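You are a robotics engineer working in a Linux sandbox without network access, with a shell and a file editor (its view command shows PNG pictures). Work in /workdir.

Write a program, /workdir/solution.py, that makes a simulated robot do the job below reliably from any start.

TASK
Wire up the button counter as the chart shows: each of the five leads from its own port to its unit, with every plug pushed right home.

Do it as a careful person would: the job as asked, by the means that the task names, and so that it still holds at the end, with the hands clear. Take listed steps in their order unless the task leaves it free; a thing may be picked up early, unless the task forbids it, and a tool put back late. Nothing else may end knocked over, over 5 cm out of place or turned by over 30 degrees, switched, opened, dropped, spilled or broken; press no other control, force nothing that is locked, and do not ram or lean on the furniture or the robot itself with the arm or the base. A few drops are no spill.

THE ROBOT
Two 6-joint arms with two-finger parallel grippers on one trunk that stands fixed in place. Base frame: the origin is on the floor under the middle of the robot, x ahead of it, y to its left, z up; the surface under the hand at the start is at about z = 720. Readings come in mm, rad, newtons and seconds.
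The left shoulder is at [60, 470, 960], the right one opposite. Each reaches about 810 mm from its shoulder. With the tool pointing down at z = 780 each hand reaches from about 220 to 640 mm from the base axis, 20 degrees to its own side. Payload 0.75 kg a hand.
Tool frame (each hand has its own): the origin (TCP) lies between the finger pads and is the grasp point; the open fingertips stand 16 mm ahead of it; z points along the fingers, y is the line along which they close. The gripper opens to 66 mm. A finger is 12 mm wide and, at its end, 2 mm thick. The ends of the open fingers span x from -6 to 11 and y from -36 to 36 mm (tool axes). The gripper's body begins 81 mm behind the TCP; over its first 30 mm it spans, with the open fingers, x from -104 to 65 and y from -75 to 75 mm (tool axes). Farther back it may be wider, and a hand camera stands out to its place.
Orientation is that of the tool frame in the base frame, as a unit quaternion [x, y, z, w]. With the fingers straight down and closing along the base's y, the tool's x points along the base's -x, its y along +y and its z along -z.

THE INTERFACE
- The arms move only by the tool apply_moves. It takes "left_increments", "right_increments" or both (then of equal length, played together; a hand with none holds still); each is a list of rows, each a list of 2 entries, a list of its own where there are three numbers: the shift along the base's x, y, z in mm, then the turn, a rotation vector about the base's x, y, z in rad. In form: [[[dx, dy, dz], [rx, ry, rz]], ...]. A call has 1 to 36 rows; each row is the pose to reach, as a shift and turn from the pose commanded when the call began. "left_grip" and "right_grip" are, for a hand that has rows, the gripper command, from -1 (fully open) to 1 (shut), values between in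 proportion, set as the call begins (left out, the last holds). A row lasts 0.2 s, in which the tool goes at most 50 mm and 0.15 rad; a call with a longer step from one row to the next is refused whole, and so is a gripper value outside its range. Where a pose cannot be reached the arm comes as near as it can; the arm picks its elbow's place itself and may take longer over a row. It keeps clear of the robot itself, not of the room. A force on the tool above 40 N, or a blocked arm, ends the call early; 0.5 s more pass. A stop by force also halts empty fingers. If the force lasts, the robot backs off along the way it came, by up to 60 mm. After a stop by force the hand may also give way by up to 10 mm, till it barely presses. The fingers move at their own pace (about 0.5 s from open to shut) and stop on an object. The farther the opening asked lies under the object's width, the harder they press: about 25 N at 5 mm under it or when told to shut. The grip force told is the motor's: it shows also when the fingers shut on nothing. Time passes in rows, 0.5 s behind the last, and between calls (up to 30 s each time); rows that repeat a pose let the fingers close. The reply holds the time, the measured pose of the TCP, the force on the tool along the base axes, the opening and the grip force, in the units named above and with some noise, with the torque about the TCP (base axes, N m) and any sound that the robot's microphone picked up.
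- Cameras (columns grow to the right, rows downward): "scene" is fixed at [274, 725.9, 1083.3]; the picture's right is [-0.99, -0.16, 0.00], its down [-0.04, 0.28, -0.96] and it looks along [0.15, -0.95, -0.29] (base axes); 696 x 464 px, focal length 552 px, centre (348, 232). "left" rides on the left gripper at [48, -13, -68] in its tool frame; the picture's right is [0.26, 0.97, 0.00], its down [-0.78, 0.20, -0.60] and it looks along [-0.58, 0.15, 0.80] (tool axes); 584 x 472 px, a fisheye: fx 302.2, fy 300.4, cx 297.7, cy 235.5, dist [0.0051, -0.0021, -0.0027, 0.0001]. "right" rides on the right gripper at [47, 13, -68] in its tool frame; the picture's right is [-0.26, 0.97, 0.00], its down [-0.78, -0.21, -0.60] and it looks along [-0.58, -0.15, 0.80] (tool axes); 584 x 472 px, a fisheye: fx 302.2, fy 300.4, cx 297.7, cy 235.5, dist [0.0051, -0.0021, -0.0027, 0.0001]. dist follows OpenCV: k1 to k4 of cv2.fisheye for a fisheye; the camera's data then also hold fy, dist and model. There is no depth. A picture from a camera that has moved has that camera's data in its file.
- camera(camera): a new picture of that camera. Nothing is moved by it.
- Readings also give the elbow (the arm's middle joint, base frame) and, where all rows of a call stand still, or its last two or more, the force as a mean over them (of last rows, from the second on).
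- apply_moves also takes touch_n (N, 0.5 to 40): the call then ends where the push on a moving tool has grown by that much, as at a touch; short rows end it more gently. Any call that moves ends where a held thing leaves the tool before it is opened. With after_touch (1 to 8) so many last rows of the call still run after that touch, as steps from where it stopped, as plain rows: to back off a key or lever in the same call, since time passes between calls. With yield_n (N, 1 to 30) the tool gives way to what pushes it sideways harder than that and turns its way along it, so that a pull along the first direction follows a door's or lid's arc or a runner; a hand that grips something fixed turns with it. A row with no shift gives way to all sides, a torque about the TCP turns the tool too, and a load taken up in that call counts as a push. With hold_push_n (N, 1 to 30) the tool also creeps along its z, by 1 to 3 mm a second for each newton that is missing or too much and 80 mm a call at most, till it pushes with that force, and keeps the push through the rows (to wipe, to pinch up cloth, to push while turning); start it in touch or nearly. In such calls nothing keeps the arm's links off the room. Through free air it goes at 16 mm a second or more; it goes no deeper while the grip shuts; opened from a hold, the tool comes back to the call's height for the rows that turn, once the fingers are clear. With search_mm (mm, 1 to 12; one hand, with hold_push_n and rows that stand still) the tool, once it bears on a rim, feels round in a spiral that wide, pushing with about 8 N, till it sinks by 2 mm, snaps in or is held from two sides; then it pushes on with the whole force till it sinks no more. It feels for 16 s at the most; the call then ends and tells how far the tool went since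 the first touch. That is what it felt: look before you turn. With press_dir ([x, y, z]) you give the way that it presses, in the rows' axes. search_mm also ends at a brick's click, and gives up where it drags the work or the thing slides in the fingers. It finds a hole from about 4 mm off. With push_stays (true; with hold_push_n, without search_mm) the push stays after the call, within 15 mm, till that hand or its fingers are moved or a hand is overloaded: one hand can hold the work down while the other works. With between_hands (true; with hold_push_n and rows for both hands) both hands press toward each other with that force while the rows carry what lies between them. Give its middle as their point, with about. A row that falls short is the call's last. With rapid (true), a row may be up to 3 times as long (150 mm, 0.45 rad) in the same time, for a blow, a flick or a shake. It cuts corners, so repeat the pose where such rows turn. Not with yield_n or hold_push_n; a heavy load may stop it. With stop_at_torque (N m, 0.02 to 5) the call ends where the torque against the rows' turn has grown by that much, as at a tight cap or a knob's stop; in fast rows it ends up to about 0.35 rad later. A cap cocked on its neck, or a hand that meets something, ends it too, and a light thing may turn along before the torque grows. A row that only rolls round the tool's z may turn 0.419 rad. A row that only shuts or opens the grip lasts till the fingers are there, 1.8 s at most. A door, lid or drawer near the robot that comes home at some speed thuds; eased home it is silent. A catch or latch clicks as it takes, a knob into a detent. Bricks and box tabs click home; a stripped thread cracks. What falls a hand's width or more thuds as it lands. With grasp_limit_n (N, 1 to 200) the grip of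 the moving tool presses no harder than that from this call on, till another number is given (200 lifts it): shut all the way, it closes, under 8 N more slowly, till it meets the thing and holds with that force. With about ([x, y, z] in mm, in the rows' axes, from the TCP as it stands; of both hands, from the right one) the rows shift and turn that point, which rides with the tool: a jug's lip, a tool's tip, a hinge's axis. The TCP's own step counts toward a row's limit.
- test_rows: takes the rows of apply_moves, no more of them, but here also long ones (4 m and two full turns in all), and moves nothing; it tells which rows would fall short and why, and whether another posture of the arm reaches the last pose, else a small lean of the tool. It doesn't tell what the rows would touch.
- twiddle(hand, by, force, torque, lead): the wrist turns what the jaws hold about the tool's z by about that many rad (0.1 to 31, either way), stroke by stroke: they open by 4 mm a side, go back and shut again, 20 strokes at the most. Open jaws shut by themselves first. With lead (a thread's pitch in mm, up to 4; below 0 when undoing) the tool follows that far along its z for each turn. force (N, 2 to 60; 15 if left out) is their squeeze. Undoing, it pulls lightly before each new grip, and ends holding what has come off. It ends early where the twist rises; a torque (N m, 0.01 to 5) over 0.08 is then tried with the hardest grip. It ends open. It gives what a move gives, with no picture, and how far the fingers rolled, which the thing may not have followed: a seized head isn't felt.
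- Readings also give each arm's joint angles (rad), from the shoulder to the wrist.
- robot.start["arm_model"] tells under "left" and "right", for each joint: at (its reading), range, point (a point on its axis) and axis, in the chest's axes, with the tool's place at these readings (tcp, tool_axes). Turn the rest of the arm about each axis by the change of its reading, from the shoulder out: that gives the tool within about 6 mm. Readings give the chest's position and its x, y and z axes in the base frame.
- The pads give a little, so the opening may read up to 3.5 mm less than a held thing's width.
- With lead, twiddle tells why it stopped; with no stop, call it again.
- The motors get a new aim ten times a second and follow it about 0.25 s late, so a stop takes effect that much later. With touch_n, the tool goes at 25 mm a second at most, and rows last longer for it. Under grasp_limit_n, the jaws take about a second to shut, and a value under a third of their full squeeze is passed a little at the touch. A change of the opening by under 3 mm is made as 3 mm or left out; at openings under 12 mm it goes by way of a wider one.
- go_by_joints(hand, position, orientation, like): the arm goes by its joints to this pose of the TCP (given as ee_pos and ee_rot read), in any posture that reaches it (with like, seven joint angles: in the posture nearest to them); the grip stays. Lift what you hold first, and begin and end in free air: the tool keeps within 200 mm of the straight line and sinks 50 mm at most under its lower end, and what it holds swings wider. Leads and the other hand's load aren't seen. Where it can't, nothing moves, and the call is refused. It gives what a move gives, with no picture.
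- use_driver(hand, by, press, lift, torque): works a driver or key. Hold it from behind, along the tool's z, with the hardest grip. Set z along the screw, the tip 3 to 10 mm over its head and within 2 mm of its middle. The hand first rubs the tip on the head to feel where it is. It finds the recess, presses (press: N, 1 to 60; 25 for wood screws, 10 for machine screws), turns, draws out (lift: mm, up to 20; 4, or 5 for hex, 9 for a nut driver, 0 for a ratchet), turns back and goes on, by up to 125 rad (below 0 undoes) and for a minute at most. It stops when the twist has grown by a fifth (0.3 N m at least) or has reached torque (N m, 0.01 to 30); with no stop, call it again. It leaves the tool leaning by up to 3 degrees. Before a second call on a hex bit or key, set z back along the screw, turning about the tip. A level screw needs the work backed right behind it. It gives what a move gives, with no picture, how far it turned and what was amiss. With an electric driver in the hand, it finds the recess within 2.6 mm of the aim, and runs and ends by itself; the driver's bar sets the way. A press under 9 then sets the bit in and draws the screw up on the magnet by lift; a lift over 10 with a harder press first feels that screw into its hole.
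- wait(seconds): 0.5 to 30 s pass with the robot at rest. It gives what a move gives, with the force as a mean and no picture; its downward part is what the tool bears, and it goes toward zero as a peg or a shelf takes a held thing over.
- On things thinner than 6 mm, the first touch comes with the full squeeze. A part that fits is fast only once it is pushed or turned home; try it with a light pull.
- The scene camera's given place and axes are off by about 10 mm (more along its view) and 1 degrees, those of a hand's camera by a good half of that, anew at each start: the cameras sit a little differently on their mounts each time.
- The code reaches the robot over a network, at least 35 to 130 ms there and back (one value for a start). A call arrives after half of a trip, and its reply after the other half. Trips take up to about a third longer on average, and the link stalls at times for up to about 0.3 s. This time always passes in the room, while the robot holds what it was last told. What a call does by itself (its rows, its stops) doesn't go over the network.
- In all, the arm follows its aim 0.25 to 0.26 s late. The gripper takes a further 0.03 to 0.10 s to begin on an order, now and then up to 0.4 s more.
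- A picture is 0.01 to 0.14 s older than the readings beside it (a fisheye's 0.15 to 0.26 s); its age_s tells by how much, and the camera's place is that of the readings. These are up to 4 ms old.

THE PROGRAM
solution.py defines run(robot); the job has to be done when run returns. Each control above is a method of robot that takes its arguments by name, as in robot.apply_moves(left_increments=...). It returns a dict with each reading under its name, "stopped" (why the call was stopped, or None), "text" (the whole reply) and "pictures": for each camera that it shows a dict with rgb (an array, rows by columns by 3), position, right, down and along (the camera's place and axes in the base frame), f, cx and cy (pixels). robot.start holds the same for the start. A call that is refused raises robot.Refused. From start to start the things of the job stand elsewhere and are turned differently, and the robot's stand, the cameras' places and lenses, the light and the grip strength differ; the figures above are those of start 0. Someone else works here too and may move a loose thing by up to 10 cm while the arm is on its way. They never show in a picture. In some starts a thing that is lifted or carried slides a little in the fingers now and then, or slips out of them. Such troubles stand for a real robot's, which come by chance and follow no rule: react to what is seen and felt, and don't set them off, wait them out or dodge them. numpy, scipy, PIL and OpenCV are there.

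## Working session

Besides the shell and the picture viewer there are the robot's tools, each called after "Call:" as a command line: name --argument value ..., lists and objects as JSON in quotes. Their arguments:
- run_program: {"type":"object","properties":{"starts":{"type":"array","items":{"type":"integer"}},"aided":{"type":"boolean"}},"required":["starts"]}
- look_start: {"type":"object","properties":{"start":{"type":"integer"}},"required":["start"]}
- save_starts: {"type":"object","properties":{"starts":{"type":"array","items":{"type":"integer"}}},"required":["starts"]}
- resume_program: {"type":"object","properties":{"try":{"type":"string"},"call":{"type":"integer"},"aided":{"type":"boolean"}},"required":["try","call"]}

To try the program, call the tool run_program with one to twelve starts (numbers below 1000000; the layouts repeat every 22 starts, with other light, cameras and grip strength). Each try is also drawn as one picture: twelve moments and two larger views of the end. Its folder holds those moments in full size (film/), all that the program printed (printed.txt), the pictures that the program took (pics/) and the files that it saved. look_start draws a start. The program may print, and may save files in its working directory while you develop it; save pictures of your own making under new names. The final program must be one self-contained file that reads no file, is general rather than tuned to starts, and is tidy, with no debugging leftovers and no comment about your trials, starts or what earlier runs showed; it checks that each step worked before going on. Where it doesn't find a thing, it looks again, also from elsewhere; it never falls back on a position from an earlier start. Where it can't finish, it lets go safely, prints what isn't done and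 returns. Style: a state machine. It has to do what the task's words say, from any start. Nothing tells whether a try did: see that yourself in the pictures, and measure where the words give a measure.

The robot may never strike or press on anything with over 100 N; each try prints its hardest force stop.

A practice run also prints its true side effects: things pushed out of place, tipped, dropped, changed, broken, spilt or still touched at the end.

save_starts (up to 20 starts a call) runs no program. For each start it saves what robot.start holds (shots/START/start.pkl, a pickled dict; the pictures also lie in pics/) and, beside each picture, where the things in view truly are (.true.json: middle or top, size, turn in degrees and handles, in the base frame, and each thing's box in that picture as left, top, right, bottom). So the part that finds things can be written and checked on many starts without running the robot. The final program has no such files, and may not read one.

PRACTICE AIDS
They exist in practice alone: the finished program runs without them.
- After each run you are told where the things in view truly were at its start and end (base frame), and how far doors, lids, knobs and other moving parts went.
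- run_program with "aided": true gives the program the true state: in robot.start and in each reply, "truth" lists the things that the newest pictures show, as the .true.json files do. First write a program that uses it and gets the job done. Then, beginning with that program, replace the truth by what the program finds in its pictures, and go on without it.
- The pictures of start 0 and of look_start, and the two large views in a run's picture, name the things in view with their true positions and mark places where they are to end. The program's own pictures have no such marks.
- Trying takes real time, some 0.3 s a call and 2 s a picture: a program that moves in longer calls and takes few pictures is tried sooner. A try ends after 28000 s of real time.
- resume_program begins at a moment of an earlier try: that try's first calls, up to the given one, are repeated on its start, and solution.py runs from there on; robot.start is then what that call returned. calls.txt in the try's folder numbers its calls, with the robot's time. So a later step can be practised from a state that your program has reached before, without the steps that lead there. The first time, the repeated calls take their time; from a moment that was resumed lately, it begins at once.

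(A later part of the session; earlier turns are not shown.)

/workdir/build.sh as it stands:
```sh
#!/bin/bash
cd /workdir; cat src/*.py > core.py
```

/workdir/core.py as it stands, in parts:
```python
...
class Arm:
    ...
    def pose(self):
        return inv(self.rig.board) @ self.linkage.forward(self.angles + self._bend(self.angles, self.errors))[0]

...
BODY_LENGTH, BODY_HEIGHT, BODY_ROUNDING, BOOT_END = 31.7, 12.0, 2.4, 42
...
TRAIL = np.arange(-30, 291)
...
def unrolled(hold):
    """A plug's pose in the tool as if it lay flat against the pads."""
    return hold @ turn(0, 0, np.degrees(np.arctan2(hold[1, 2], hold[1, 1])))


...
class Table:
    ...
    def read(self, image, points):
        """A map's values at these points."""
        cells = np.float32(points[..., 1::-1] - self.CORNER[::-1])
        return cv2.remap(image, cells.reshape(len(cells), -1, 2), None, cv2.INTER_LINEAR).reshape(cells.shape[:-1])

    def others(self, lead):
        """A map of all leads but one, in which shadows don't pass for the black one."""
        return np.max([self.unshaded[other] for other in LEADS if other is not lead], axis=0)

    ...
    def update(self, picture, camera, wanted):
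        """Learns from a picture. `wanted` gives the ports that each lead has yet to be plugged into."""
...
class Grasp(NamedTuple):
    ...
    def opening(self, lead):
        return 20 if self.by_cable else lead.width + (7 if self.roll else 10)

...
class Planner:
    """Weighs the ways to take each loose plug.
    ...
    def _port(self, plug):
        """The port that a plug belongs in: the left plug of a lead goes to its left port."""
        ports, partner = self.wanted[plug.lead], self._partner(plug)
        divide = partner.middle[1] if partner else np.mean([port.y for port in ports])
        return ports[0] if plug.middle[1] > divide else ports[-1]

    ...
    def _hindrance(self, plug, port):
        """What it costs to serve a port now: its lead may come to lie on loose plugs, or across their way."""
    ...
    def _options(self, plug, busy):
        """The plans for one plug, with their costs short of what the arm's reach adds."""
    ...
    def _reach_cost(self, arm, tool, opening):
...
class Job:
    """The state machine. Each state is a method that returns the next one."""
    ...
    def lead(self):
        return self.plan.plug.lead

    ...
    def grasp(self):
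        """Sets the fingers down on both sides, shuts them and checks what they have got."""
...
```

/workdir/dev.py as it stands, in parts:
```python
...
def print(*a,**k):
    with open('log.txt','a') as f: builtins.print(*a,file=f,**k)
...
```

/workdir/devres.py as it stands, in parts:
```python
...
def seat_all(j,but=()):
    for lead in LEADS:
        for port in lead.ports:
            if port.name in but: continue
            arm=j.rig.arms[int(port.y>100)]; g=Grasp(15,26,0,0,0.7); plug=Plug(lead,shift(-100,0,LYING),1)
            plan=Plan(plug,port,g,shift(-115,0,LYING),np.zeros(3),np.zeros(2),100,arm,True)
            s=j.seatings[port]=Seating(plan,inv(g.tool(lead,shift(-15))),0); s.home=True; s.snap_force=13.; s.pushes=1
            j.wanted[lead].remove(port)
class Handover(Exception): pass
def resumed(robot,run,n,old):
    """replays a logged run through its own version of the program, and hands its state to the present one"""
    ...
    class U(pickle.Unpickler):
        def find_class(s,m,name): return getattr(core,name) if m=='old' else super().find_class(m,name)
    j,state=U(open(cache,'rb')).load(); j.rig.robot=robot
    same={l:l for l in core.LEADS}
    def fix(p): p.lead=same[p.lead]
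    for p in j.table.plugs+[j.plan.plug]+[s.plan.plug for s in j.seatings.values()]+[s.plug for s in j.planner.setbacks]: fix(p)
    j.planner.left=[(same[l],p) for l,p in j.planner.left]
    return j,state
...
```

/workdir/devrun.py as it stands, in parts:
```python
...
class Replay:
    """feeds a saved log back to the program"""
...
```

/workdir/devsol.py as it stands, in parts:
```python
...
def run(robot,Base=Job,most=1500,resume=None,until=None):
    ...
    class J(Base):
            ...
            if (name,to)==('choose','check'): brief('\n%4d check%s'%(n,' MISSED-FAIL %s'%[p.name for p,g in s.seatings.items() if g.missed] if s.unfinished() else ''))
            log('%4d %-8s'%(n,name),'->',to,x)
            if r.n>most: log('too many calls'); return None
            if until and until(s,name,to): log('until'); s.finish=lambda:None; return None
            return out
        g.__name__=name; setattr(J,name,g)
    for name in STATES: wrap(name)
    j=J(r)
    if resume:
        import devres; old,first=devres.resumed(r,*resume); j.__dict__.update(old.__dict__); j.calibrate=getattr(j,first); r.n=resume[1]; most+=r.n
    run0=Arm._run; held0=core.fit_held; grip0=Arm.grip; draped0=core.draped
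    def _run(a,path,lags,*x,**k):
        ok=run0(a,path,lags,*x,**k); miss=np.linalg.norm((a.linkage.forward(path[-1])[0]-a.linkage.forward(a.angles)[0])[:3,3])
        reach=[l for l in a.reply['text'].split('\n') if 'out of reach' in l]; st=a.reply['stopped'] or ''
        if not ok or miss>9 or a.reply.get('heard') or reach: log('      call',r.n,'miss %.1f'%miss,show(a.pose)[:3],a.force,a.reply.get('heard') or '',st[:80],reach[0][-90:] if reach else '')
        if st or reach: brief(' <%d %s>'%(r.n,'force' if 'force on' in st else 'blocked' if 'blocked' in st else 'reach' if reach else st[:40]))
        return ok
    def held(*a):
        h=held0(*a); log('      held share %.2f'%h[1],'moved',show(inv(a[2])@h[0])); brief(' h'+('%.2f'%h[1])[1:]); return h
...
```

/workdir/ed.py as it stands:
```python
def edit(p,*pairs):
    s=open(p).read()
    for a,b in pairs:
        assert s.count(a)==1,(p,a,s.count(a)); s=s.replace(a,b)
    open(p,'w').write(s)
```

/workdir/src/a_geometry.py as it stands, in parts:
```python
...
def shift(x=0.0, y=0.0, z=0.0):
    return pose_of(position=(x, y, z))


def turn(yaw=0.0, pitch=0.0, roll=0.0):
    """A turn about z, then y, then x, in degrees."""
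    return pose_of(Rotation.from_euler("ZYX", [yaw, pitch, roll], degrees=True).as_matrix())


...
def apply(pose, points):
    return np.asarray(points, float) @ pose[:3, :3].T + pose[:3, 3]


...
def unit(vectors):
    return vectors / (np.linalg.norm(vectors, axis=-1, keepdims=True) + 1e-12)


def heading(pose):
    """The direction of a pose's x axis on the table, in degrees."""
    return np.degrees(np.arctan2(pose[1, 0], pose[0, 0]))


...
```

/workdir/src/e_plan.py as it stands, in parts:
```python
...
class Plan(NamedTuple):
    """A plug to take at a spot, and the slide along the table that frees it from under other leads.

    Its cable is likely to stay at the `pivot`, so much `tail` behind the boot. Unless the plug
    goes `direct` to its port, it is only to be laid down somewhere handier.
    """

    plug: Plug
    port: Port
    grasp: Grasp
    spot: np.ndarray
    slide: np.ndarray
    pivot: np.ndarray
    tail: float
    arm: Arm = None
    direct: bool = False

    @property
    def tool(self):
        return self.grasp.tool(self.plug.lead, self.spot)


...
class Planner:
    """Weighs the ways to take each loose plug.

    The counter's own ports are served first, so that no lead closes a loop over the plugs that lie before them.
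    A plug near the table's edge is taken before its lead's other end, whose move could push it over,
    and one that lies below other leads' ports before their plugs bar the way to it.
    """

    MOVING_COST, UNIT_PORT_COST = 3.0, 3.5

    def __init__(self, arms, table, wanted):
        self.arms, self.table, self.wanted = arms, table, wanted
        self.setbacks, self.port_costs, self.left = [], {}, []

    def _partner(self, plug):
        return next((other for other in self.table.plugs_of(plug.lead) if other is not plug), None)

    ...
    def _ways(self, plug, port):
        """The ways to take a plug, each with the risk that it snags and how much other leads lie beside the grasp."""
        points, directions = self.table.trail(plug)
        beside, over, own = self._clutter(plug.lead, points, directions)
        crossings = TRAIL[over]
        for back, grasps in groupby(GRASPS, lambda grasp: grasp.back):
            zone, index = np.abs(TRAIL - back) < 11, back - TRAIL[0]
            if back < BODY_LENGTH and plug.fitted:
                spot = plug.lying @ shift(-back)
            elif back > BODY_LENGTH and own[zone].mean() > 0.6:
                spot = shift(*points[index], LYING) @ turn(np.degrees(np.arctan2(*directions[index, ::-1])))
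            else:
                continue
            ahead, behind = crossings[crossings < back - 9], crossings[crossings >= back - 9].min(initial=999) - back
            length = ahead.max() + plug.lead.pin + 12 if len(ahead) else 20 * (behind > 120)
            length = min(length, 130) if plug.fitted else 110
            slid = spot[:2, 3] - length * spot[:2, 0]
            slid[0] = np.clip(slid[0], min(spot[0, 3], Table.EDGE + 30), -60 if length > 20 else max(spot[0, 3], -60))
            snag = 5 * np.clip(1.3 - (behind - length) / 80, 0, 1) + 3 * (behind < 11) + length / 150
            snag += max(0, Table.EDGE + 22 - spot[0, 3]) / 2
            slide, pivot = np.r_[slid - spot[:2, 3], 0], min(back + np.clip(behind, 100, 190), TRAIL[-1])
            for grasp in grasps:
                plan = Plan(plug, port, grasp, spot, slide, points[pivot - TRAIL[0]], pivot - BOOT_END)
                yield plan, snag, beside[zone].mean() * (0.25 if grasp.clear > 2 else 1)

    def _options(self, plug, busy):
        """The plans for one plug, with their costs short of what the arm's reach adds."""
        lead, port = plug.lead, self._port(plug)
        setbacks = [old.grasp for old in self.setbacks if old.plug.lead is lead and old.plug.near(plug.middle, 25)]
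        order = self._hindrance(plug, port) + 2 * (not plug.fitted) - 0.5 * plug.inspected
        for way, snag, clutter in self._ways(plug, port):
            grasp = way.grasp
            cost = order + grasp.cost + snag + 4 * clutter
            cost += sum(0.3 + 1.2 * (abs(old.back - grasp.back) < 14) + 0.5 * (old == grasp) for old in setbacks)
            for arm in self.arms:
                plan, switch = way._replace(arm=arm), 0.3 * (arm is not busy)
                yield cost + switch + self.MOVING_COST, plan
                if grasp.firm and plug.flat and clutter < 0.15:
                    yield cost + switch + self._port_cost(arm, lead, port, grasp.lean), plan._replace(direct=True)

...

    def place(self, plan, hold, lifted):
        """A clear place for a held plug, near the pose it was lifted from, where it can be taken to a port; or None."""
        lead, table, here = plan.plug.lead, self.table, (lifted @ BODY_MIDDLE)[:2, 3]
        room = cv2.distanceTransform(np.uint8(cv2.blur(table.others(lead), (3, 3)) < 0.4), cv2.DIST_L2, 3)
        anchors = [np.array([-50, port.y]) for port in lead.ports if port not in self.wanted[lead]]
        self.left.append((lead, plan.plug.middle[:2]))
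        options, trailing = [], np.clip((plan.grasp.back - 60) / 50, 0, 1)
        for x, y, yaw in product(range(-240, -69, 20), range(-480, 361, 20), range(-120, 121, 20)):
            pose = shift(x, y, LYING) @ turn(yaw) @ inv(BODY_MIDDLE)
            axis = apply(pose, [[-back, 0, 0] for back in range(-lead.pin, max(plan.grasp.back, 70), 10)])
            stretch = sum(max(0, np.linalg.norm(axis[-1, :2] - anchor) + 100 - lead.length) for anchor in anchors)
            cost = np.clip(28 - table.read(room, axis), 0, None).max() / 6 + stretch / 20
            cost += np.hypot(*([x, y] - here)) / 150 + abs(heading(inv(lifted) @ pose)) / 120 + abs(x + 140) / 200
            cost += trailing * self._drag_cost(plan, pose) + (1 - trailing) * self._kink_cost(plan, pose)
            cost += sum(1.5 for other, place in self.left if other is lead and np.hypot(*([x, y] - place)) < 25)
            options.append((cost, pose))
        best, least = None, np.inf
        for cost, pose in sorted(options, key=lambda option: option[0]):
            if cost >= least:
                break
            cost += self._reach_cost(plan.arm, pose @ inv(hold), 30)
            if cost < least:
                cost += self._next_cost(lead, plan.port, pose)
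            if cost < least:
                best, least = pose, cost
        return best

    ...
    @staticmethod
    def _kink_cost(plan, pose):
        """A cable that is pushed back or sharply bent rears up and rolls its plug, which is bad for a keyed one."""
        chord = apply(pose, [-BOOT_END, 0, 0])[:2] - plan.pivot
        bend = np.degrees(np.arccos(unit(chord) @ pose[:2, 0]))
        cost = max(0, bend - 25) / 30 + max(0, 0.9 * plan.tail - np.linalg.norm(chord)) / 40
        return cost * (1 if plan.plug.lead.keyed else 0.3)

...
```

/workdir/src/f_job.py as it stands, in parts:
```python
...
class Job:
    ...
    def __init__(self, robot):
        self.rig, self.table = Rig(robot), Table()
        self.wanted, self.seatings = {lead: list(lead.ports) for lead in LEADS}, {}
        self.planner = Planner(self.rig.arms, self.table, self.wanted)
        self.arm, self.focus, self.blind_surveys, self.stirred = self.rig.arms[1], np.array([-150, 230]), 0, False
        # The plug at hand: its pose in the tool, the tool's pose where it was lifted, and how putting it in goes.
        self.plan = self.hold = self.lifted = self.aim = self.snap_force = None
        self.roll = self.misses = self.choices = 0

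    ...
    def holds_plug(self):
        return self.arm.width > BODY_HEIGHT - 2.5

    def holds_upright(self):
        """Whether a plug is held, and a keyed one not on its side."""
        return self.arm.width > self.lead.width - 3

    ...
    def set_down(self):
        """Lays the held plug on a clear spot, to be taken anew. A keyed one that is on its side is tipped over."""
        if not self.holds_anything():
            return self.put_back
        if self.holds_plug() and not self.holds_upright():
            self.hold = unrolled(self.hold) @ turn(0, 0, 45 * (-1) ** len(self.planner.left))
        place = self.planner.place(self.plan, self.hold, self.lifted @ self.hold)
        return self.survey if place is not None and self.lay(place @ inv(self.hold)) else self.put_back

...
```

View /workdir/tmp/pv.png

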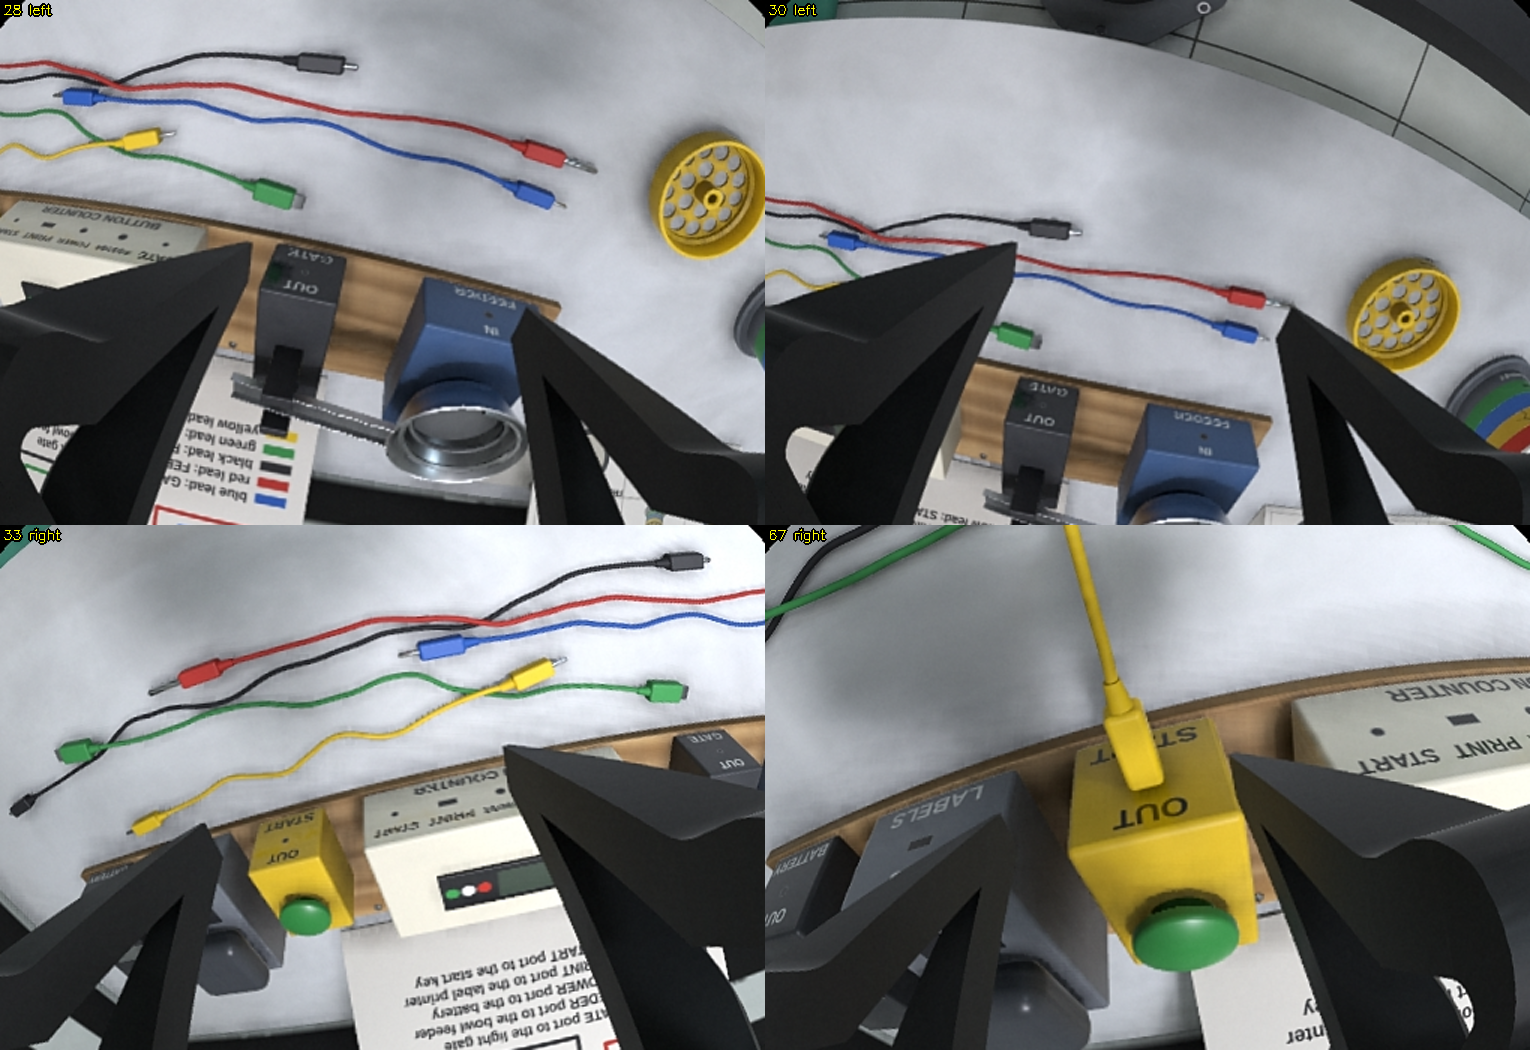

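```bash
cd /workdir && cat > topts.py <<'E'
from devres import *
import sys
run,n,core_=sys.argv[1],int(sys.argv[2]),sys.argv[3]
j,st=resumed(None,run,n,core_); pl=j.planner
for plug in j.table.plugs:
    out=[]
    for cost,plan in sorted(pl._options(plug,j.arm),key=lambda o:o[0]):
        if len(out)>=(12 if plug.lead.colour in sys.argv[4:] else 1) or cost>40: break
        c=pl._reach_cost(plan.arm,plan.tool,plan.grasp.opening(plug.lead))
        if c<np.inf and pl._reach_cost(plan.arm,shift(*plan.slide)@plan.tool,12)<np.inf and not any(o[1]==(plan.arm.side[0],plan.grasp.back,plan.grasp.flip) for o in out):
            out.append((round(cost+c,1),(plan.arm.side[0],plan.grasp.back,plan.grasp.flip),plan.grasp.lean,plan.grasp.roll,plan.direct,int(np.linalg.norm(plan.slide))))
    print(plug.lead.colour,plug.middle[:2].round(),round(heading(plug.pose)),'order %.1f'%pl._hindrance(plug,pl._port(plug)))
    for o in out: print('     ',*o)
E
python topts.py 036_start271 69 core_036 green yellow | head -90
```

```text
blue [-99. 348.] 87 order 6.9
      7.5 ('l', 15, 0) 26 0 True 20
blue [-104.  -18.] -91 order 5.1
      10.6 ('l', 122, 0) 18 0 False 18
red [-138. -184.] -93 order 5.9
      6.5 ('r', 15, 0) 26 0 True 20
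red [-133.  341.] 92 order 7.3
      7.8 ('l', 15, 0) 18 0 True 20
black [-149.  175.] 95 order 5.5
      6.7 ('r', 15, 0) 26 0 True 20
black [-102. -430.] -86 order 6.7
      7.0 ('r', 15, 0) 11 0 True 20
green [-39. 158.] 83 order -1.4
      3.7 ('r', 15, 0) 34 -15 False 19
      3.9 ('r', 20, 0) 34 -15 False 19
      4.1 ('r', 26, 0) 34 -10 False 19
      4.0 ('l', 11, 0) 4 -15 False 19
      3.5 ('r', 182, 0) 18 0 False 20
      4.5 ('r', 146, 0) 4 0 False 20
      4.4 ('r', 11, 0) 34 -20 False 19
      3.6 ('r', 194, 0) 18 0 False 20
      4.0 ('l', 15, 0) 4 -20 False 19
      4.2 ('r', 158, 0) 4 0 False 20
      3.9 ('r', 170, 0) 34 0 False 19
      4.3 ('l', 5, 0) 4 -15 False 19
green [-124. -324.] -102 order 6.3
      10.5 ('r', 5, 0) 18 0 False 19
      10.8 ('r', 15, 0) 4 0 False 19
      11.0 ('r', 11, 0) 4 0 False 19
      11.3 ('r', 20, 0) 4 0 False 19
      11.5 ('r', 5, 180) 18 0 False 19
      11.5 ('r', 86, 0) 18 0 False 0
      11.8 ('r', 15, 180) 4 0 False 19
      11.9 ('r', 26, 0) 4 0 False 19
      11.9 ('r', 74, 0) 18 0 False 0
      12.0 ('r', 11, 180) 4 0 False 19
      12.2 ('r', 50, 0) 18 0 False 20
      12.3 ('r', 20, 180) 4 0 False 19
yellow [-67.  73.] 80 order 1.8
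      5.9 ('r', 50, 0) 18 0 False 20
      5.9 ('r', 62, 0) 18 0 False 20
      6.0 ('r', 74, 0) 18 0 False 20
      6.1 ('r', 86, 0) 18 0 False 20
      7.6 ('r', 15, 0) 11 0 False 20
      7.1 ('r', 146, 0) 18 0 False 20
      8.0 ('r', 11, 0) 11 0 False 20
      7.9 ('r', 20, 0) 11 0 False 20
      8.0 ('r', 74, 180) 4 0 False 20
      7.9 ('r', 86, 180) 4 0 False 20
      7.5 ('r', 230, 0) 18 0 False 20
      8.1 ('r', 5, 0) 18 0 False 20
```

```bash
cd /workdir && python - <<'E'
from ed import edit
edit('src/e_plan.py',
("""            cost = order + grasp.cost + snag + 4 * clutter
""","""            cost = order + grasp.cost + snag + 4 * clutter + lead.keyed * grasp.by_cable * grasp.back / 45
"""),
("""    and one that lies below other leads' ports before their plugs bar the way to it.
""","""    and one that lies below other leads' ports before their plugs bar the way to it.
    A keyed lead is seldom lifted by its cable, which would keep a kink that rolls its plugs on their sides.
"""),
("""    def place(self, plan, hold, lifted):
        \"\"\"A clear place for a held plug, near the pose it was lifted from, where it can be taken to a port; or None.\"\"\"
""","""    def place(self, plan, hold, lifted, bend=0):
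        \"\"\"A clear place for a held plug, near the pose it was lifted from, where it can be taken to a port; or None.

        Its cable is to be bent by about `bend` degrees behind it.
        \"\"\"
"""),
("""        room = cv2.distanceTransform(np.uint8(cv2.blur(table.others(lead), (3, 3)) < 0.4), cv2.DIST_L2, 3)
""","""        free = cv2.blur(table.others(lead), (3, 3)) < 0.4
        if plan.partner:
            free &= np.linalg.norm(table.cells[..., :2] - plan.partner.middle[:2], axis=2) > 20
        room = cv2.distanceTransform(np.uint8(free), cv2.DIST_L2, 3)
"""),
("(1 - trailing) * self._kink_cost(plan, pose)","(1 - trailing) * self._kink_cost(plan, pose, bend)"),
("""    def _kink_cost(plan, pose):
        \"\"\"A cable that is pushed back or sharply bent rears up and rolls its plug, which is bad for a keyed one.\"\"\"
        chord = apply(pose, [-BOOT_END, 0, 0])[:2] - plan.pivot
        bend = np.degrees(np.arccos(unit(chord) @ pose[:2, 0]))
        cost = max(0, bend - 25) / 30 + max(0, 0.9 * plan.tail - np.linalg.norm(chord)) / 40
""","""    def _kink_cost(plan, pose, bend):
        \"\"\"A cable that is pushed back or sharply bent rears up and rolls its plug, which matters for a keyed one.\"\"\"
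        chord = apply(pose, [-BOOT_END, 0, 0])[:2] - plan.pivot
        cost = max(0, abs(np.degrees(np.arccos(unit(chord) @ pose[:2, 0])) - bend) - 25) / 30
        cost += max(0, 0.9 * plan.tail - np.linalg.norm(chord) - bend) / 40
"""),
("""    plug: Plug
    port: Port
""","""    plug: Plug
    partner: Plug
    port: Port
"""),
("""                plan = Plan(plug, port, grasp, spot, slide, points[pivot - TRAIL[0]], pivot - BOOT_END)
""","""                plan = Plan(plug, partner, port, grasp, spot, slide, points[pivot - TRAIL[0]], pivot - BOOT_END)
"""),
("""        crossings = TRAIL[over]
""","""        crossings, partner = TRAIL[over], self._partner(plug)
"""))
edit('src/f_job.py',
("""        \"\"\"Lays the held plug on a clear spot, to be taken anew. A keyed one that is on its side is tipped over.\"\"\"
""","""        \"\"\"Lays the held plug on a clear spot, to be taken anew.

        A keyed one that is on its side is tipped over. If its cable rolls it back, that is bent to hold it.
        \"\"\"
"""),
("""        if self.holds_plug() and not self.holds_upright():
            self.hold = unrolled(self.hold) @ turn(0, 0, 45 * (-1) ** len(self.planner.left))
        place = self.planner.place(self.plan, self.hold, self.lifted @ self.hold)
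""","""        bend = 0
        if self.holds_plug() and not self.holds_upright():
            self.hold = unrolled(self.hold) @ turn(0, 0, 45 * (-1) ** self.tippings)
            bend, self.tippings = 110 * (self.tippings > 0), self.tippings + 1
        place = self.planner.place(self.plan, self.hold, self.lifted @ self.hold, bend)
"""),
("self.roll = self.misses = self.choices = 0","self.roll = self.misses = self.choices = self.tippings = 0"))
edit('devres.py',
("plan=Plan(plug,port,g,","plan=Plan(plug,None,port,g,"),
("""        def find_class(s,m,name): return getattr(core,name) if m=='old' else super().find_class(m,name)
""","""        def find_class(s,m,name):
            if m=='old' and name=='Plan' and 'partner' not in c.Plan._fields: return OldPlan
            return getattr(core,name) if m=='old' else super().find_class(m,name)
    class OldPlan:
        def __new__(cls,plug,*rest): return core.Plan(plug,None,*rest)
"""))
E
./build.sh; cat > solution.py <<'E'
import sys; sys.path.insert(0,'/workdir')
import devsol
def flat(s,name,to): return name=='grasp' and s.lead.keyed and 15<s.arm.width<16.5
def run(robot): devsol.run(robot,most=260,resume=('036_start271',195,'core_036'),until=flat)
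E
```

```text
(no output)
```

Call:
resume_program --try "036_start271" --call 195 --aided true

```text
start 271: the program crashed; ended at 304 s after 0 calls; force stops 0; side effects: none; picture: runs/047_start271/film.png
truly, at the start (base frame, mm): blue lead middle [447.0, 65.0, 722.0]; blue plug middle [451.0, 251.0, 726.0], turned -1.0 degrees; blue plug middle [443.0, -121.0, 726.0], turned 178.0 degrees; red lead middle [423.0, -22.0, 723.0]; red plug middle [416.0, 251.0, 726.0], turned 3.0 degrees; red plug middle [408.0, -295.0, 726.0], turned 177.0 degrees; black lead middle [427.0, -228.0, 722.0]; black plug middle [398.0, 73.0, 726.0], turned 5.0 degrees; black plug middle [444.0, -530.0, 726.0], turned -176.0 degrees; green lead middle [465.0, -183.0, 723.0]; green plug middle [507.0, 56.0, 726.0], turned -7.0 degrees; green plug middle [423.0, -422.0, 726.0], turned 166.0 degrees; yellow lead middle [501.0, -230.0, 723.0]; yellow plug middle [475.0, -56.0, 727.0], turned 14.0 degrees; yellow plug middle [516.0, -405.0, 726.0], turned -174.0 degrees; new sieve middle [387.0, 390.0, 733.0], turned -90.0 degrees
truly, at the end (base frame, mm): blue lead middle [447.0, 65.0, 722.0]; blue plug middle [451.0, 251.0, 726.0], turned -1.0 degrees; blue plug middle [439.0, -121.0, 726.0], turned 176.0 degrees; red lead middle [423.0, -22.0, 723.0]; red plug middle [416.0, 251.0, 726.0], turned 3.0 degrees; red plug middle [408.0, -295.0, 726.0], turned 177.0 degrees; black lead middle [427.0, -228.0, 722.0]; black plug middle [398.0, 73.0, 726.0], turned 7.0 degrees; black plug middle [447.0, -530.0, 726.0], turned -176.0 degrees; green lead middle [331.0, -301.0, 728.0]; green plug middle [362.0, -96.0, 728.0], turned -45.0 degrees; green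 plug middle [415.0, -515.0, 728.0], turned -129.0 degrees; yellow lead middle [438.0, -223.0, 746.0]; yellow plug middle [533.0, -180.0, 766.0], turned -90.0 degrees; yellow plug middle [533.0, -268.0, 766.0], turned -90.0 degrees; new sieve middle [387.0, 390.0, 733.0], turned -90.0 degrees
Traceback (most recent call last):
  File "solution.py", line 4, in run
    def run(robot): devsol.run(robot,most=260,resume=('036_start271',195,'core_036'),until=flat)
                    ~~~~~~~~~~^^^^^^^^^^^^^^^^^^^^^^^^^^^^^^^^^^^^^^^^^^^^^^^^^^^^^^^^^^^^^^^^^^
  File "/workdir/devsol.py", line 48, in run
    j=J(r)
  File "/workdir/core.py", line 1318, in __init__
    self.rig, self.table = Rig(robot), Table()
                           ~~~^^^^^^^
  File "/workdir/core.py", line 568, in __init__
    self.arms = [Arm(self, "right"), Arm(self, "left")]
                                     ~~~^^^^^^^^^^^^^^
  File "/workdir/core.py", line 408, in __init__
    self.lens = Picture(start["pictures"][side])
                        ~~~~~~~~~~~~~~~~~^^^^^^
KeyError: 'left'
```

```bash
cd /workdir && cat runs/047_start271/brief.txt; sed -i "s/'036_start271',195/'036_start293',229/" solution.py
```

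```text
(no output)
```

Call:
resume_program --try "036_start293" --call 229 --aided true

```text
start 293: the program crashed; ended at 392 s after 0 calls; force stops 0; side effects: none; picture: runs/048_start293/film.png
truly, at the start (base frame, mm): blue lead middle [447.0, 65.0, 722.0]; blue plug middle [451.0, 251.0, 726.0], turned -1.0 degrees; blue plug middle [443.0, -121.0, 726.0], turned 178.0 degrees; red lead middle [423.0, -22.0, 723.0]; red plug middle [416.0, 252.0, 726.0], turned 3.0 degrees; red plug middle [408.0, -295.0, 726.0], turned 177.0 degrees; black lead middle [427.0, -228.0, 722.0]; black plug middle [398.0, 73.0, 726.0], turned 5.0 degrees; black plug middle [444.0, -530.0, 726.0], turned -176.0 degrees; green lead middle [465.0, -183.0, 723.0]; green plug middle [507.0, 56.0, 726.0], turned -7.0 degrees; green plug middle [423.0, -422.0, 726.0], turned 166.0 degrees; yellow lead middle [501.0, -230.0, 723.0]; yellow plug middle [475.0, -56.0, 727.0], turned 14.0 degrees; yellow plug middle [516.0, -405.0, 726.0], turned -174.0 degrees; new sieve middle [387.0, 390.0, 733.0], turned -90.0 degrees
truly, at the end (base frame, mm): blue lead middle [433.0, 91.0, 737.0]; blue plug middle [455.0, 262.0, 726.0], turned -25.0 degrees; blue plug middle [533.0, -20.0, 766.0], turned -89.0 degrees; red lead middle [420.0, -27.0, 723.0]; red plug middle [416.0, 247.0, 726.0], turned 2.0 degrees; red plug middle [420.0, -301.0, 726.0], turned 179.0 degrees; black lead middle [424.0, -228.0, 722.0]; black plug middle [398.0, 73.0, 726.0], turned 7.0 degrees; green lead middle [330.0, -213.0, 727.0]; green plug middle [354.0, -87.0, 728.0], turned -47.0 degrees; green plug middle [409.0, -361.0, 727.0], turned 180.0 degrees; yellow lead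 middle [441.0, -234.0, 744.0]; yellow plug middle [533.0, -180.0, 766.0], turned -90.0 degrees; yellow plug middle [533.0, -268.0, 766.0], turned -90.0 degrees; new sieve middle [387.0, 390.0, 733.0], turned -90.0 degrees; clamp nut middle [457.0, 600.0, 869.0], turned -90.0 degrees
Traceback (most recent call last):
  File "solution.py", line 4, in run
    def run(robot): devsol.run(robot,most=260,resume=('036_start293',229,'core_036'),until=flat)
                    ~~~~~~~~~~^^^^^^^^^^^^^^^^^^^^^^^^^^^^^^^^^^^^^^^^^^^^^^^^^^^^^^^^^^^^^^^^^^
  File "/workdir/devsol.py", line 48, in run
    j=J(r)
  File "/workdir/core.py", line 1318, in __init__
    self.rig, self.table = Rig(robot), Table()
                           ~~~^^^^^^^
  File "/workdir/core.py", line 568, in __init__
    self.arms = [Arm(self, "right"), Arm(self, "left")]
                                     ~~~^^^^^^^^^^^^^^
  File "/workdir/core.py", line 408, in __init__
    self.lens = Picture(start["pictures"][side])
                        ~~~~~~~~~~~~~~~~~^^^^^^
KeyError: 'left'
```

```bash
cd /workdir && cat runs/048_start293/brief.txt
```

```text
(no output)
```

```bash
cd /workdir && python - <<'E'
from ed import edit
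edit('devsol.py',("    j=J(r)\n    if resume:\n        import devres; old,first=devres.resumed(r,*resume); j.__dict__.update(old.__dict__);",
"    j=J.__new__(J) if resume else J(r)\n    if resume:\n        import devres; old,first=devres.resumed(r,*resume); j.__dict__.update(Job(Replay(resume[0])).__dict__); j.__dict__.update(old.__dict__);"))
E
mkdir -p tmp/dry && cd tmp/dry && python - <<'E'
import sys; sys.path.insert(0,'/workdir')
import devsol
class R:
    start={}
    class Refused(Exception): pass
    def apply_moves(s,**k): raise KeyError('first call')
for res in (('036_start271',195,'core_036'),('036_start293',229,'core_036')):
    devsol.run(R(),most=260,resume=res); print(open('brief.txt').read()[-300:])
E
```

```text
e 13, in call
    s.n+=1; rep=f(**k); s.note(rep); pickle.dump((name,k,rep),s.out)
                ~^^^^^
  File "<stdin>", line 6, in apply_moves
KeyError: 'first call'

END calls 196 cpu 0 wall 0 missing ['light gate', 'GATE', 'bowl feeder', 'FEEDER', 'POWER', 'battery', 'PRINT', 'label printer']

", line 13, in call
    s.n+=1; rep=f(**k); s.note(rep); pickle.dump((name,k,rep),s.out)
                ~^^^^^
  File "<stdin>", line 6, in apply_moves
KeyError: 'first call'

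END calls 230 cpu 46 wall 43 missing ['light gate', 'bowl feeder', 'FEEDER', 'POWER', 'battery', 'PRINT', 'label printer']
```

Call:
resume_program --try "036_start293" --call 229 --aided true

```text
start 293: the program ran to its end; ended at 536 s after 87 calls; force stops 0; side effects: none; picture: runs/049_start293/film.png
truly, at the start (base frame, mm): blue lead middle [447.0, 65.0, 722.0]; blue plug middle [451.0, 251.0, 726.0], turned -1.0 degrees; blue plug middle [443.0, -121.0, 726.0], turned 178.0 degrees; red lead middle [423.0, -22.0, 723.0]; red plug middle [416.0, 252.0, 726.0], turned 3.0 degrees; red plug middle [408.0, -295.0, 726.0], turned 177.0 degrees; black lead middle [427.0, -228.0, 722.0]; black plug middle [398.0, 73.0, 726.0], turned 5.0 degrees; black plug middle [444.0, -530.0, 726.0], turned -176.0 degrees; green lead middle [465.0, -183.0, 723.0]; green plug middle [507.0, 56.0, 726.0], turned -7.0 degrees; green plug middle [423.0, -422.0, 726.0], turned 166.0 degrees; yellow lead middle [501.0, -230.0, 723.0]; yellow plug middle [475.0, -56.0, 727.0], turned 14.0 degrees; yellow plug middle [516.0, -405.0, 726.0], turned -174.0 degrees; new sieve middle [387.0, 390.0, 733.0], turned -90.0 degrees
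truly, at the end (base frame, mm): blue lead middle [434.0, 41.0, 747.0]; blue plug middle [533.0, 95.0, 766.0], turned -90.0 degrees; blue plug middle [533.0, -20.0, 766.0], turned -90.0 degrees; red lead middle [420.0, -27.0, 723.0]; red plug middle [416.0, 247.0, 726.0], turned 2.0 degrees; red plug middle [420.0, -301.0, 726.0], turned 180.0 degrees; black lead middle [424.0, -228.0, 722.0]; black plug middle [398.0, 73.0, 726.0], turned 7.0 degrees; black plug middle [445.0, -530.0, 726.0], turned -176.0 degrees; green lead middle [356.0, -221.0, 730.0]; green plug middle [323.0, -228.0, 730.0], turned 171.0 degrees; green plug middle [395.0, -387.0, 729.0], turned 171.0 degrees; yellow lead middle [442.0, -238.0, 744.0]; yellow plug middle [533.0, -180.0, 766.0], turned -90.0 degrees; yellow plug middle [533.0, -268.0, 766.0], turned -90.0 degrees; new sieve middle [387.0, 390.0, 733.0], turned -90.0 degrees
  return _methods._mean(a, axis=axis, dtype=dtype,
  ret = ret.dtype.type(ret / rcount)
```

```bash
cd /workdir && cat runs/049_start293/brief.txt; sed -i "s/'036_start293',229/'036_start271',195/" solution.py
```

```text
 231 gre(-192,14,-139) r(11,18,10,0,0.7)>PRINT: w10.8 SET_DOWN i
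 265 blu(-94,361,65) l(15,26)>light g: w12.1 h.78 4:-0 7:0 8:4 11:9 10:11 10:13* 10:14 gap1.2/-0.3
                           ~~~~~~~~~~~~~^^^^^^^^^^^^
  File "/workdir/core.py", line 1185, in _options
    lead, port = plug.lead, self._port(plug)
                            ~~~~~~~~~~^^^^^^
  File "/workdir/core.py", line 1121, in _port
    return ports[0] if plug.middle[1] > divide else ports[-1]
                                                    ~~~~~^^^^
IndexError: list index out of range

END calls 316 cpu 16 wall 206 missing ['bowl feeder', 'FEEDER', 'POWER', 'battery', 'PRINT', 'label printer']
```

Call:
resume_program --try "036_start271" --call 195 --aided true

```text
start 271: the program ran to its end; ended at 559 s after 161 calls; force stops 0; side effects: none; picture: runs/050_start271/film.png
truly, at the start (base frame, mm): blue lead middle [447.0, 65.0, 722.0]; blue plug middle [451.0, 251.0, 726.0], turned -1.0 degrees; blue plug middle [443.0, -121.0, 726.0], turned 178.0 degrees; red lead middle [423.0, -22.0, 723.0]; red plug middle [416.0, 251.0, 726.0], turned 3.0 degrees; red plug middle [408.0, -295.0, 726.0], turned 177.0 degrees; black lead middle [427.0, -228.0, 722.0]; black plug middle [398.0, 73.0, 726.0], turned 5.0 degrees; black plug middle [444.0, -530.0, 726.0], turned -176.0 degrees; green lead middle [465.0, -183.0, 723.0]; green plug middle [507.0, 56.0, 726.0], turned -7.0 degrees; green plug middle [423.0, -422.0, 726.0], turned 166.0 degrees; yellow lead middle [501.0, -230.0, 723.0]; yellow plug middle [475.0, -56.0, 727.0], turned 14.0 degrees; yellow plug middle [516.0, -405.0, 726.0], turned -174.0 degrees; new sieve middle [387.0, 390.0, 733.0], turned -90.0 degrees
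truly, at the end (base frame, mm): blue lead middle [434.0, 39.0, 747.0]; blue plug middle [533.0, 95.0, 766.0], turned -90.0 degrees; blue plug middle [533.0, -20.0, 766.0], turned -90.0 degrees; red lead middle [419.0, -22.0, 723.0]; red plug middle [416.0, 251.0, 726.0], turned 3.0 degrees; red plug middle [408.0, -295.0, 726.0], turned 176.0 degrees; black lead middle [426.0, -228.0, 722.0]; black plug middle [398.0, 74.0, 726.0], turned 8.0 degrees; black plug middle [447.0, -530.0, 726.0], turned -176.0 degrees; green lead middle [275.0, -369.0, 723.0]; green plug middle [354.0, -190.0, 728.0], turned -70.0 degrees; green plug middle [392.0, -499.0, 730.0], turned 112.0 degrees; yellow lead middle [438.0, -223.0, 746.0]; yellow plug middle [533.0, -180.0, 766.0], turned -90.0 degrees; yellow plug middle [533.0, -268.0, 766.0], turned -90.0 degrees; new sieve middle [387.0, 390.0, 733.0], turned -90.0 degrees
```

```bash
cd /workdir && cat runs/050_start271/brief.txt
```

```text
 197 gre(-186,7,53) r(15,11)>PRINT: w10.8 SET_DOWN i
 231 gre(-134,-416,-65) r(15,11)>label p: w10.8 SET_DOWN i i
 268 blu(-97,349,88) l(15,26)>light g: w11.7 h.80 4:0 7:5 10:10 10:11 13:14* 13:15 gap0.6/-0.3 i
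 312 blu(-98,-56,-84) r(15,18)>GATE: w11.7 h.76 4:3 7:5 10:11 10:15* 10:15 gap-0.2/-0.3
y)]
                                                                 ~~~~~~~~~~~~~^^^^^^^^^^^^
  File "/workdir/core.py", line 1185, in _options
    lead, port = plug.lead, self._port(plug)
                            ~~~~~~~~~~^^^^^^
  File "/workdir/core.py", line 1121, in _port
    return ports[0] if plug.middle[1] > divide else ports[-1]
           ~~~~~^^^
IndexError: list index out of range

END calls 356 cpu 35 wall 319 missing ['bowl feeder', 'FEEDER', 'POWER', 'battery', 'PRINT', 'label printer']
```

```bash
cd /workdir && python - <<'E'
from ed import edit
edit('devres.py',("""            return getattr(core,name) if m=='old' else super().find_class(m,name)
""","""            if m=='old' and name in('Lead','Port'): return Same
            return getattr(core,name) if m=='old' else super().find_class(m,name)
    class Same:
        def __new__(cls,name,*rest): return {**{l.colour:l for l in core.LEADS},**{p.name:p for l in core.LEADS for p in l.ports}}[name]
"""))
E
cat > solution.py <<'E'
import sys; sys.path.insert(0,'/workdir')
import devsol,core
def flat(s,name,to): return name=='grasp' and s.lead.keyed and 15<s.arm.width<16.5
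o=core.Planner._options
core.Planner._options=lambda s,plug,busy: o(s,plug,busy) if plug.lead.keyed else []
def run(robot): devsol.run(robot,most=260,resume=('036_start271',195,'core_036'),until=flat)
E
```

```text
(no output)
```

Call:
resume_program --try "036_start271" --call 195 --aided true

```text
start 271: the program ran to its end; ended at 586 s after 191 calls; force stops 0; side effects: count green lead b is still touched; picture: runs/051_start271/film.png
truly, at the start (base frame, mm): blue lead middle [447.0, 65.0, 722.0]; blue plug middle [451.0, 251.0, 726.0], turned -1.0 degrees; blue plug middle [443.0, -121.0, 726.0], turned 178.0 degrees; red lead middle [423.0, -22.0, 723.0]; red plug middle [416.0, 251.0, 726.0], turned 3.0 degrees; red plug middle [408.0, -295.0, 726.0], turned 177.0 degrees; black lead middle [427.0, -228.0, 722.0]; black plug middle [398.0, 73.0, 726.0], turned 5.0 degrees; black plug middle [444.0, -530.0, 726.0], turned -176.0 degrees; green lead middle [465.0, -183.0, 723.0]; green plug middle [507.0, 56.0, 726.0], turned -7.0 degrees; green plug middle [423.0, -422.0, 726.0], turned 166.0 degrees; yellow lead middle [501.0, -230.0, 723.0]; yellow plug middle [475.0, -56.0, 727.0], turned 14.0 degrees; yellow plug middle [516.0, -405.0, 726.0], turned -174.0 degrees; new sieve middle [387.0, 390.0, 733.0], turned -90.0 degrees
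truly, at the end (base frame, mm): blue lead middle [447.0, 65.0, 722.0]; blue plug middle [451.0, 251.0, 726.0], turned -1.0 degrees; blue plug middle [439.0, -121.0, 726.0], turned 176.0 degrees; red lead middle [423.0, -22.0, 723.0]; red plug middle [416.0, 251.0, 726.0], turned 3.0 degrees; red plug middle [408.0, -295.0, 726.0], turned 177.0 degrees; black lead middle [427.0, -228.0, 722.0]; black plug middle [398.0, 73.0, 726.0], turned 7.0 degrees; black plug middle [447.0, -530.0, 726.0], turned -175.0 degrees; green lead middle [275.0, -486.0, 720.0]; green plug middle [364.0, -372.0, 732.0], turned 19.0 degrees; green plug middle [421.0, -560.0, 726.0], turned 100.0 degrees; yellow lead middle [439.0, -223.0, 744.0]; yellow plug middle [533.0, -180.0, 766.0], turned -90.0 degrees; yellow plug middle [533.0, -268.0, 766.0], turned -90.0 degrees; new sieve middle [387.0, 390.0, 733.0], turned -90.0 degrees
```

```bash
cd /workdir && cat runs/051_start271/brief.txt; sed -i "s/'036_start271',195/'036_start293',229/" solution.py
```

```text
 197 gre(-186,7,53) r(15,11)>PRINT: w10.8 SET_DOWN
 217 gre(-172,-41,36) r(15,11)>PRINT: w10.8 SET_DOWN
 239 gre(-209,-107,47) r(15,4)>PRINT: w10.8 SET_DOWN
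 261 gre(-222,-144,2) r(15,18,-10,0,0.7)>PRINT: APPROACH-FAIL i
 267 gre(-216,-140,2) r(15,11,-10,0,0.7)>PRINT: w10.8 SET_DOWN i
 290 gre(-201,-144,36) r(15,4)>PRINT: w10.8 SET_DOWN
 311 gre(-226,-185,-7) r(15,18,-10,0,0.7)>PRINT: APPROACH-FAIL i
 317 gre(-216,-182,-11) r(15,11,-10,0,0.7)>PRINT: w10.8 SET_DOWN
 336 gre(-200,-207,20) r(15,4)>PRINT: w10.8 SET_DOWN i
 357 gre(-214,-246,-12) r(15,18,-10,0,0.7)>PRINT: w10.8 SET_DOWN i
 378 gre(-126,-458,10) r(15,4)>label p: w15.9
END calls 386 cpu 32 wall 329 missing ['light gate', 'GATE', 'bowl feeder', 'FEEDER', 'POWER', 'battery', 'PRINT', 'label printer']
```

Call:
resume_program --try "036_start293" --call 229 --aided true

```text
start 293: the program ran to its end; ended at 576 s after 96 calls; force stops 0; side effects: count green lead b is still touched; picture: runs/052_start293/film.png
truly, at the start (base frame, mm): blue lead middle [447.0, 65.0, 722.0]; blue plug middle [451.0, 251.0, 726.0], turned -1.0 degrees; blue plug middle [443.0, -121.0, 726.0], turned 178.0 degrees; red lead middle [423.0, -22.0, 723.0]; red plug middle [416.0, 252.0, 726.0], turned 3.0 degrees; red plug middle [408.0, -295.0, 726.0], turned 177.0 degrees; black lead middle [427.0, -228.0, 722.0]; black plug middle [398.0, 73.0, 726.0], turned 5.0 degrees; black plug middle [444.0, -530.0, 726.0], turned -176.0 degrees; green lead middle [465.0, -183.0, 723.0]; green plug middle [507.0, 56.0, 726.0], turned -7.0 degrees; green plug middle [423.0, -422.0, 726.0], turned 166.0 degrees; yellow lead middle [501.0, -230.0, 723.0]; yellow plug middle [475.0, -56.0, 727.0], turned 14.0 degrees; yellow plug middle [516.0, -405.0, 726.0], turned -174.0 degrees; new sieve middle [387.0, 390.0, 733.0], turned -90.0 degrees
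truly, at the end (base frame, mm): blue lead middle [433.0, 91.0, 737.0]; blue plug middle [455.0, 262.0, 726.0], turned -25.0 degrees; blue plug middle [533.0, -20.0, 766.0], turned -89.0 degrees; red lead middle [420.0, -27.0, 723.0]; red plug middle [417.0, 247.0, 726.0], turned 2.0 degrees; red plug middle [421.0, -301.0, 726.0], turned -179.0 degrees; black lead middle [425.0, -228.0, 722.0]; black plug middle [398.0, 73.0, 726.0], turned 7.0 degrees; green lead middle [349.0, -235.0, 727.0]; green plug middle [355.0, -218.0, 730.0], turned 142.0 degrees; green plug middle [401.0, -391.0, 726.0], turned 175.0 degrees; yellow lead middle [441.0, -234.0, 744.0]; yellow plug middle [533.0, -180.0, 766.0], turned -90.0 degrees; yellow plug middle [533.0, -268.0, 766.0], turned -90.0 degrees; new sieve middle [387.0, 390.0, 733.0], turned -90.0 degrees; clamp nut middle [457.0, 600.0, 869.0], turned -90.0 degrees
```

```bash
cd /workdir && cat runs/052_start293/brief.txt
```

```text
 231 gre(-192,14,-139) r(11,18,10,0,0.7)>PRINT: w10.8 SET_DOWN i
 253 gre(-225,-129,170) r(11,18)>PRINT: w10.8 SET_DOWN
 272 gre(-239,-186,-168) r(15,18,10,0,0.7)>PRINT: w10.8 SET_DOWN i
 294 gre(-269,-153,-113) r(15,18,-10,0,0.7)>PRINT: w10.8 SET_DOWN i i
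 318 gre(-145,-292,-95) r(15,11)>label p: w15.8
END calls 325 cpu 16 wall 251 missing ['light gate', 'bowl feeder', 'FEEDER', 'POWER', 'battery', 'PRINT', 'label printer']
```

```bash
cd /workdir && ls runs | tail -4 && cat solution.py && diff cores/core_036.py core.py; cat tside.py
```

```text
049_start293
050_start271
051_start271
052_start293
import sys; sys.path.insert(0,'/workdir')
import devsol,core
def flat(s,name,to): return name=='grasp' and s.lead.keyed and 15<s.arm.width<16.5
o=core.Planner._options
core.Planner._options=lambda s,plug,busy: o(s,plug,busy) if plug.lead.keyed else []
def run(robot): devsol.run(robot,most=260,resume=('036_start293',229,'core_036'),until=flat)
1042a1043
>     partner: Plug
1103a1105
>     A keyed lead is seldom lifted by its cable, which would keep a kink that rolls its plugs on their sides.
1160c1162
<         crossings = TRAIL[over]
---
>         crossings, partner = TRAIL[over], self._partner(plug)
1178c1180
<                 plan = Plan(plug, port, grasp, spot, slide, points[pivot - TRAIL[0]], pivot - BOOT_END)
---
>                 plan = Plan(plug, partner, port, grasp, spot, slide, points[pivot - TRAIL[0]], pivot - BOOT_END)
1188c1190
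<             cost = order + grasp.cost + snag + 4 * clutter
---
>             cost = order + grasp.cost + snag + 4 * clutter + lead.keyed * grasp.by_cable * grasp.back / 45
1217,1218c1219,1223
<     def place(self, plan, hold, lifted):
<         """A clear place for a held plug, near the pose it was lifted from, where it can be taken to a port; or None."""
---
>     def place(self, plan, hold, lifted, bend=0):
>         """A clear place for a held plug, near the pose it was lifted from, where it can be taken to a port; or None.
> 
>         Its cable is to be bent by about `bend` degrees behind it.
>         """
1220c1225,1228
<         room = cv2.distanceTransform(np.uint8(cv2.blur(table.others(lead), (3, 3)) < 0.4), cv2.DIST_L2, 3)
---
>         free = cv2.blur(table.others(lead), (3, 3)) < 0.4
>         if plan.partner:
>             free &= np.linalg.norm(table.cells[..., :2] - plan.partner.middle[:2], axis=2) > 20
>         room = cv2.distanceTransform(np.uint8(free), cv2.DIST_L2, 3)
1230c1238
<             cost += trailing * self._drag_cost(plan, pose) + (1 - trailing) * self._kink_cost(plan, pose)
---
>             cost += trailing * self._drag_cost(plan, pose) + (1 - trailing) * self._kink_cost(plan, pose, bend)
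1252,1253c1260,1261
<     def _kink_cost(plan, pose):
<         """A cable that is pushed back or sharply bent rears up and rolls its plug, which is bad for a keyed one."""
---
>     def _kink_cost(plan, pose, bend):
>         """A cable that is pushed back or sharply bent rears up and rolls its plug, which matters for a keyed one."""
1255,1256c1263,1264
<         bend = np.degrees(np.arccos(unit(chord) @ pose[:2, 0]))
<         cost = max(0, bend - 25) / 30 + max(0, 0.9 * plan.tail - np.linalg.norm(chord)) / 40
---
>         cost = max(0, abs(np.degrees(np.arccos(unit(chord) @ pose[:2, 0])) - bend) - 25) / 30
>         cost += max(0, 0.9 * plan.tail - np.linalg.norm(chord) - bend) / 40
1316c1324
<         self.roll = self.misses = self.choices = 0
---
>         self.roll = self.misses = self.choices = self.tippings = 0
1653c1661,1664
<         """Lays the held plug on a clear spot, to be taken anew. A keyed one that is on its side is tipped over."""
---
>         """Lays the held plug on a clear spot, to be taken anew.
> 
>         A keyed one that is on its side is tipped over. If its cable rolls it back, that is bent to hold it.
>         """
1655a1667
>         bend = 0
1657,1658c1669,1671
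<             self.hold = unrolled(self.hold) @ turn(0, 0, 45 * (-1) ** len(self.planner.left))
<         place = self.planner.place(self.plan, self.hold, self.lifted @ self.hold)
---
>             self.hold = unrolled(self.hold) @ turn(0, 0, 45 * (-1) ** self.tippings)
>             bend, self.tippings = 110 * (self.tippings > 0), self.tippings + 1
>         place = self.planner.place(self.plan, self.hold, self.lifted @ self.hold, bend)
from devrun import *
import sys
for run in sys.argv[1:]:
    L=load_log(run); last=None; out=[]
    for n,l in enumerate(L):
        T=[t for t in l[2].get('truth') or [] if t['name']=='green plug']
        if l[0]=='camera' and len(T)==2 and all(t['foot_top_z'][0]<724 or t['centre'][2]>764 and t['centre'][0]>525 for t in T):
            s=' '.join('%d,%d,%d:%s'%(t['centre'][0]-547,t['centre'][1]+100,(t['yaw']+270)%360-180,'P' if t['centre'][2]>760 else '%d'%(t['foot_top_z'][1]-720)) for t in T)
            key=tuple((round(t['centre'][0]/25),round(t['centre'][1]/25),t['foot_top_z'][1]) for t in T)
            if key!=last: out.append('%d[%s]'%(n,s))
            last=key
    print(run,' '.join(out[:int(40)])); del L
```

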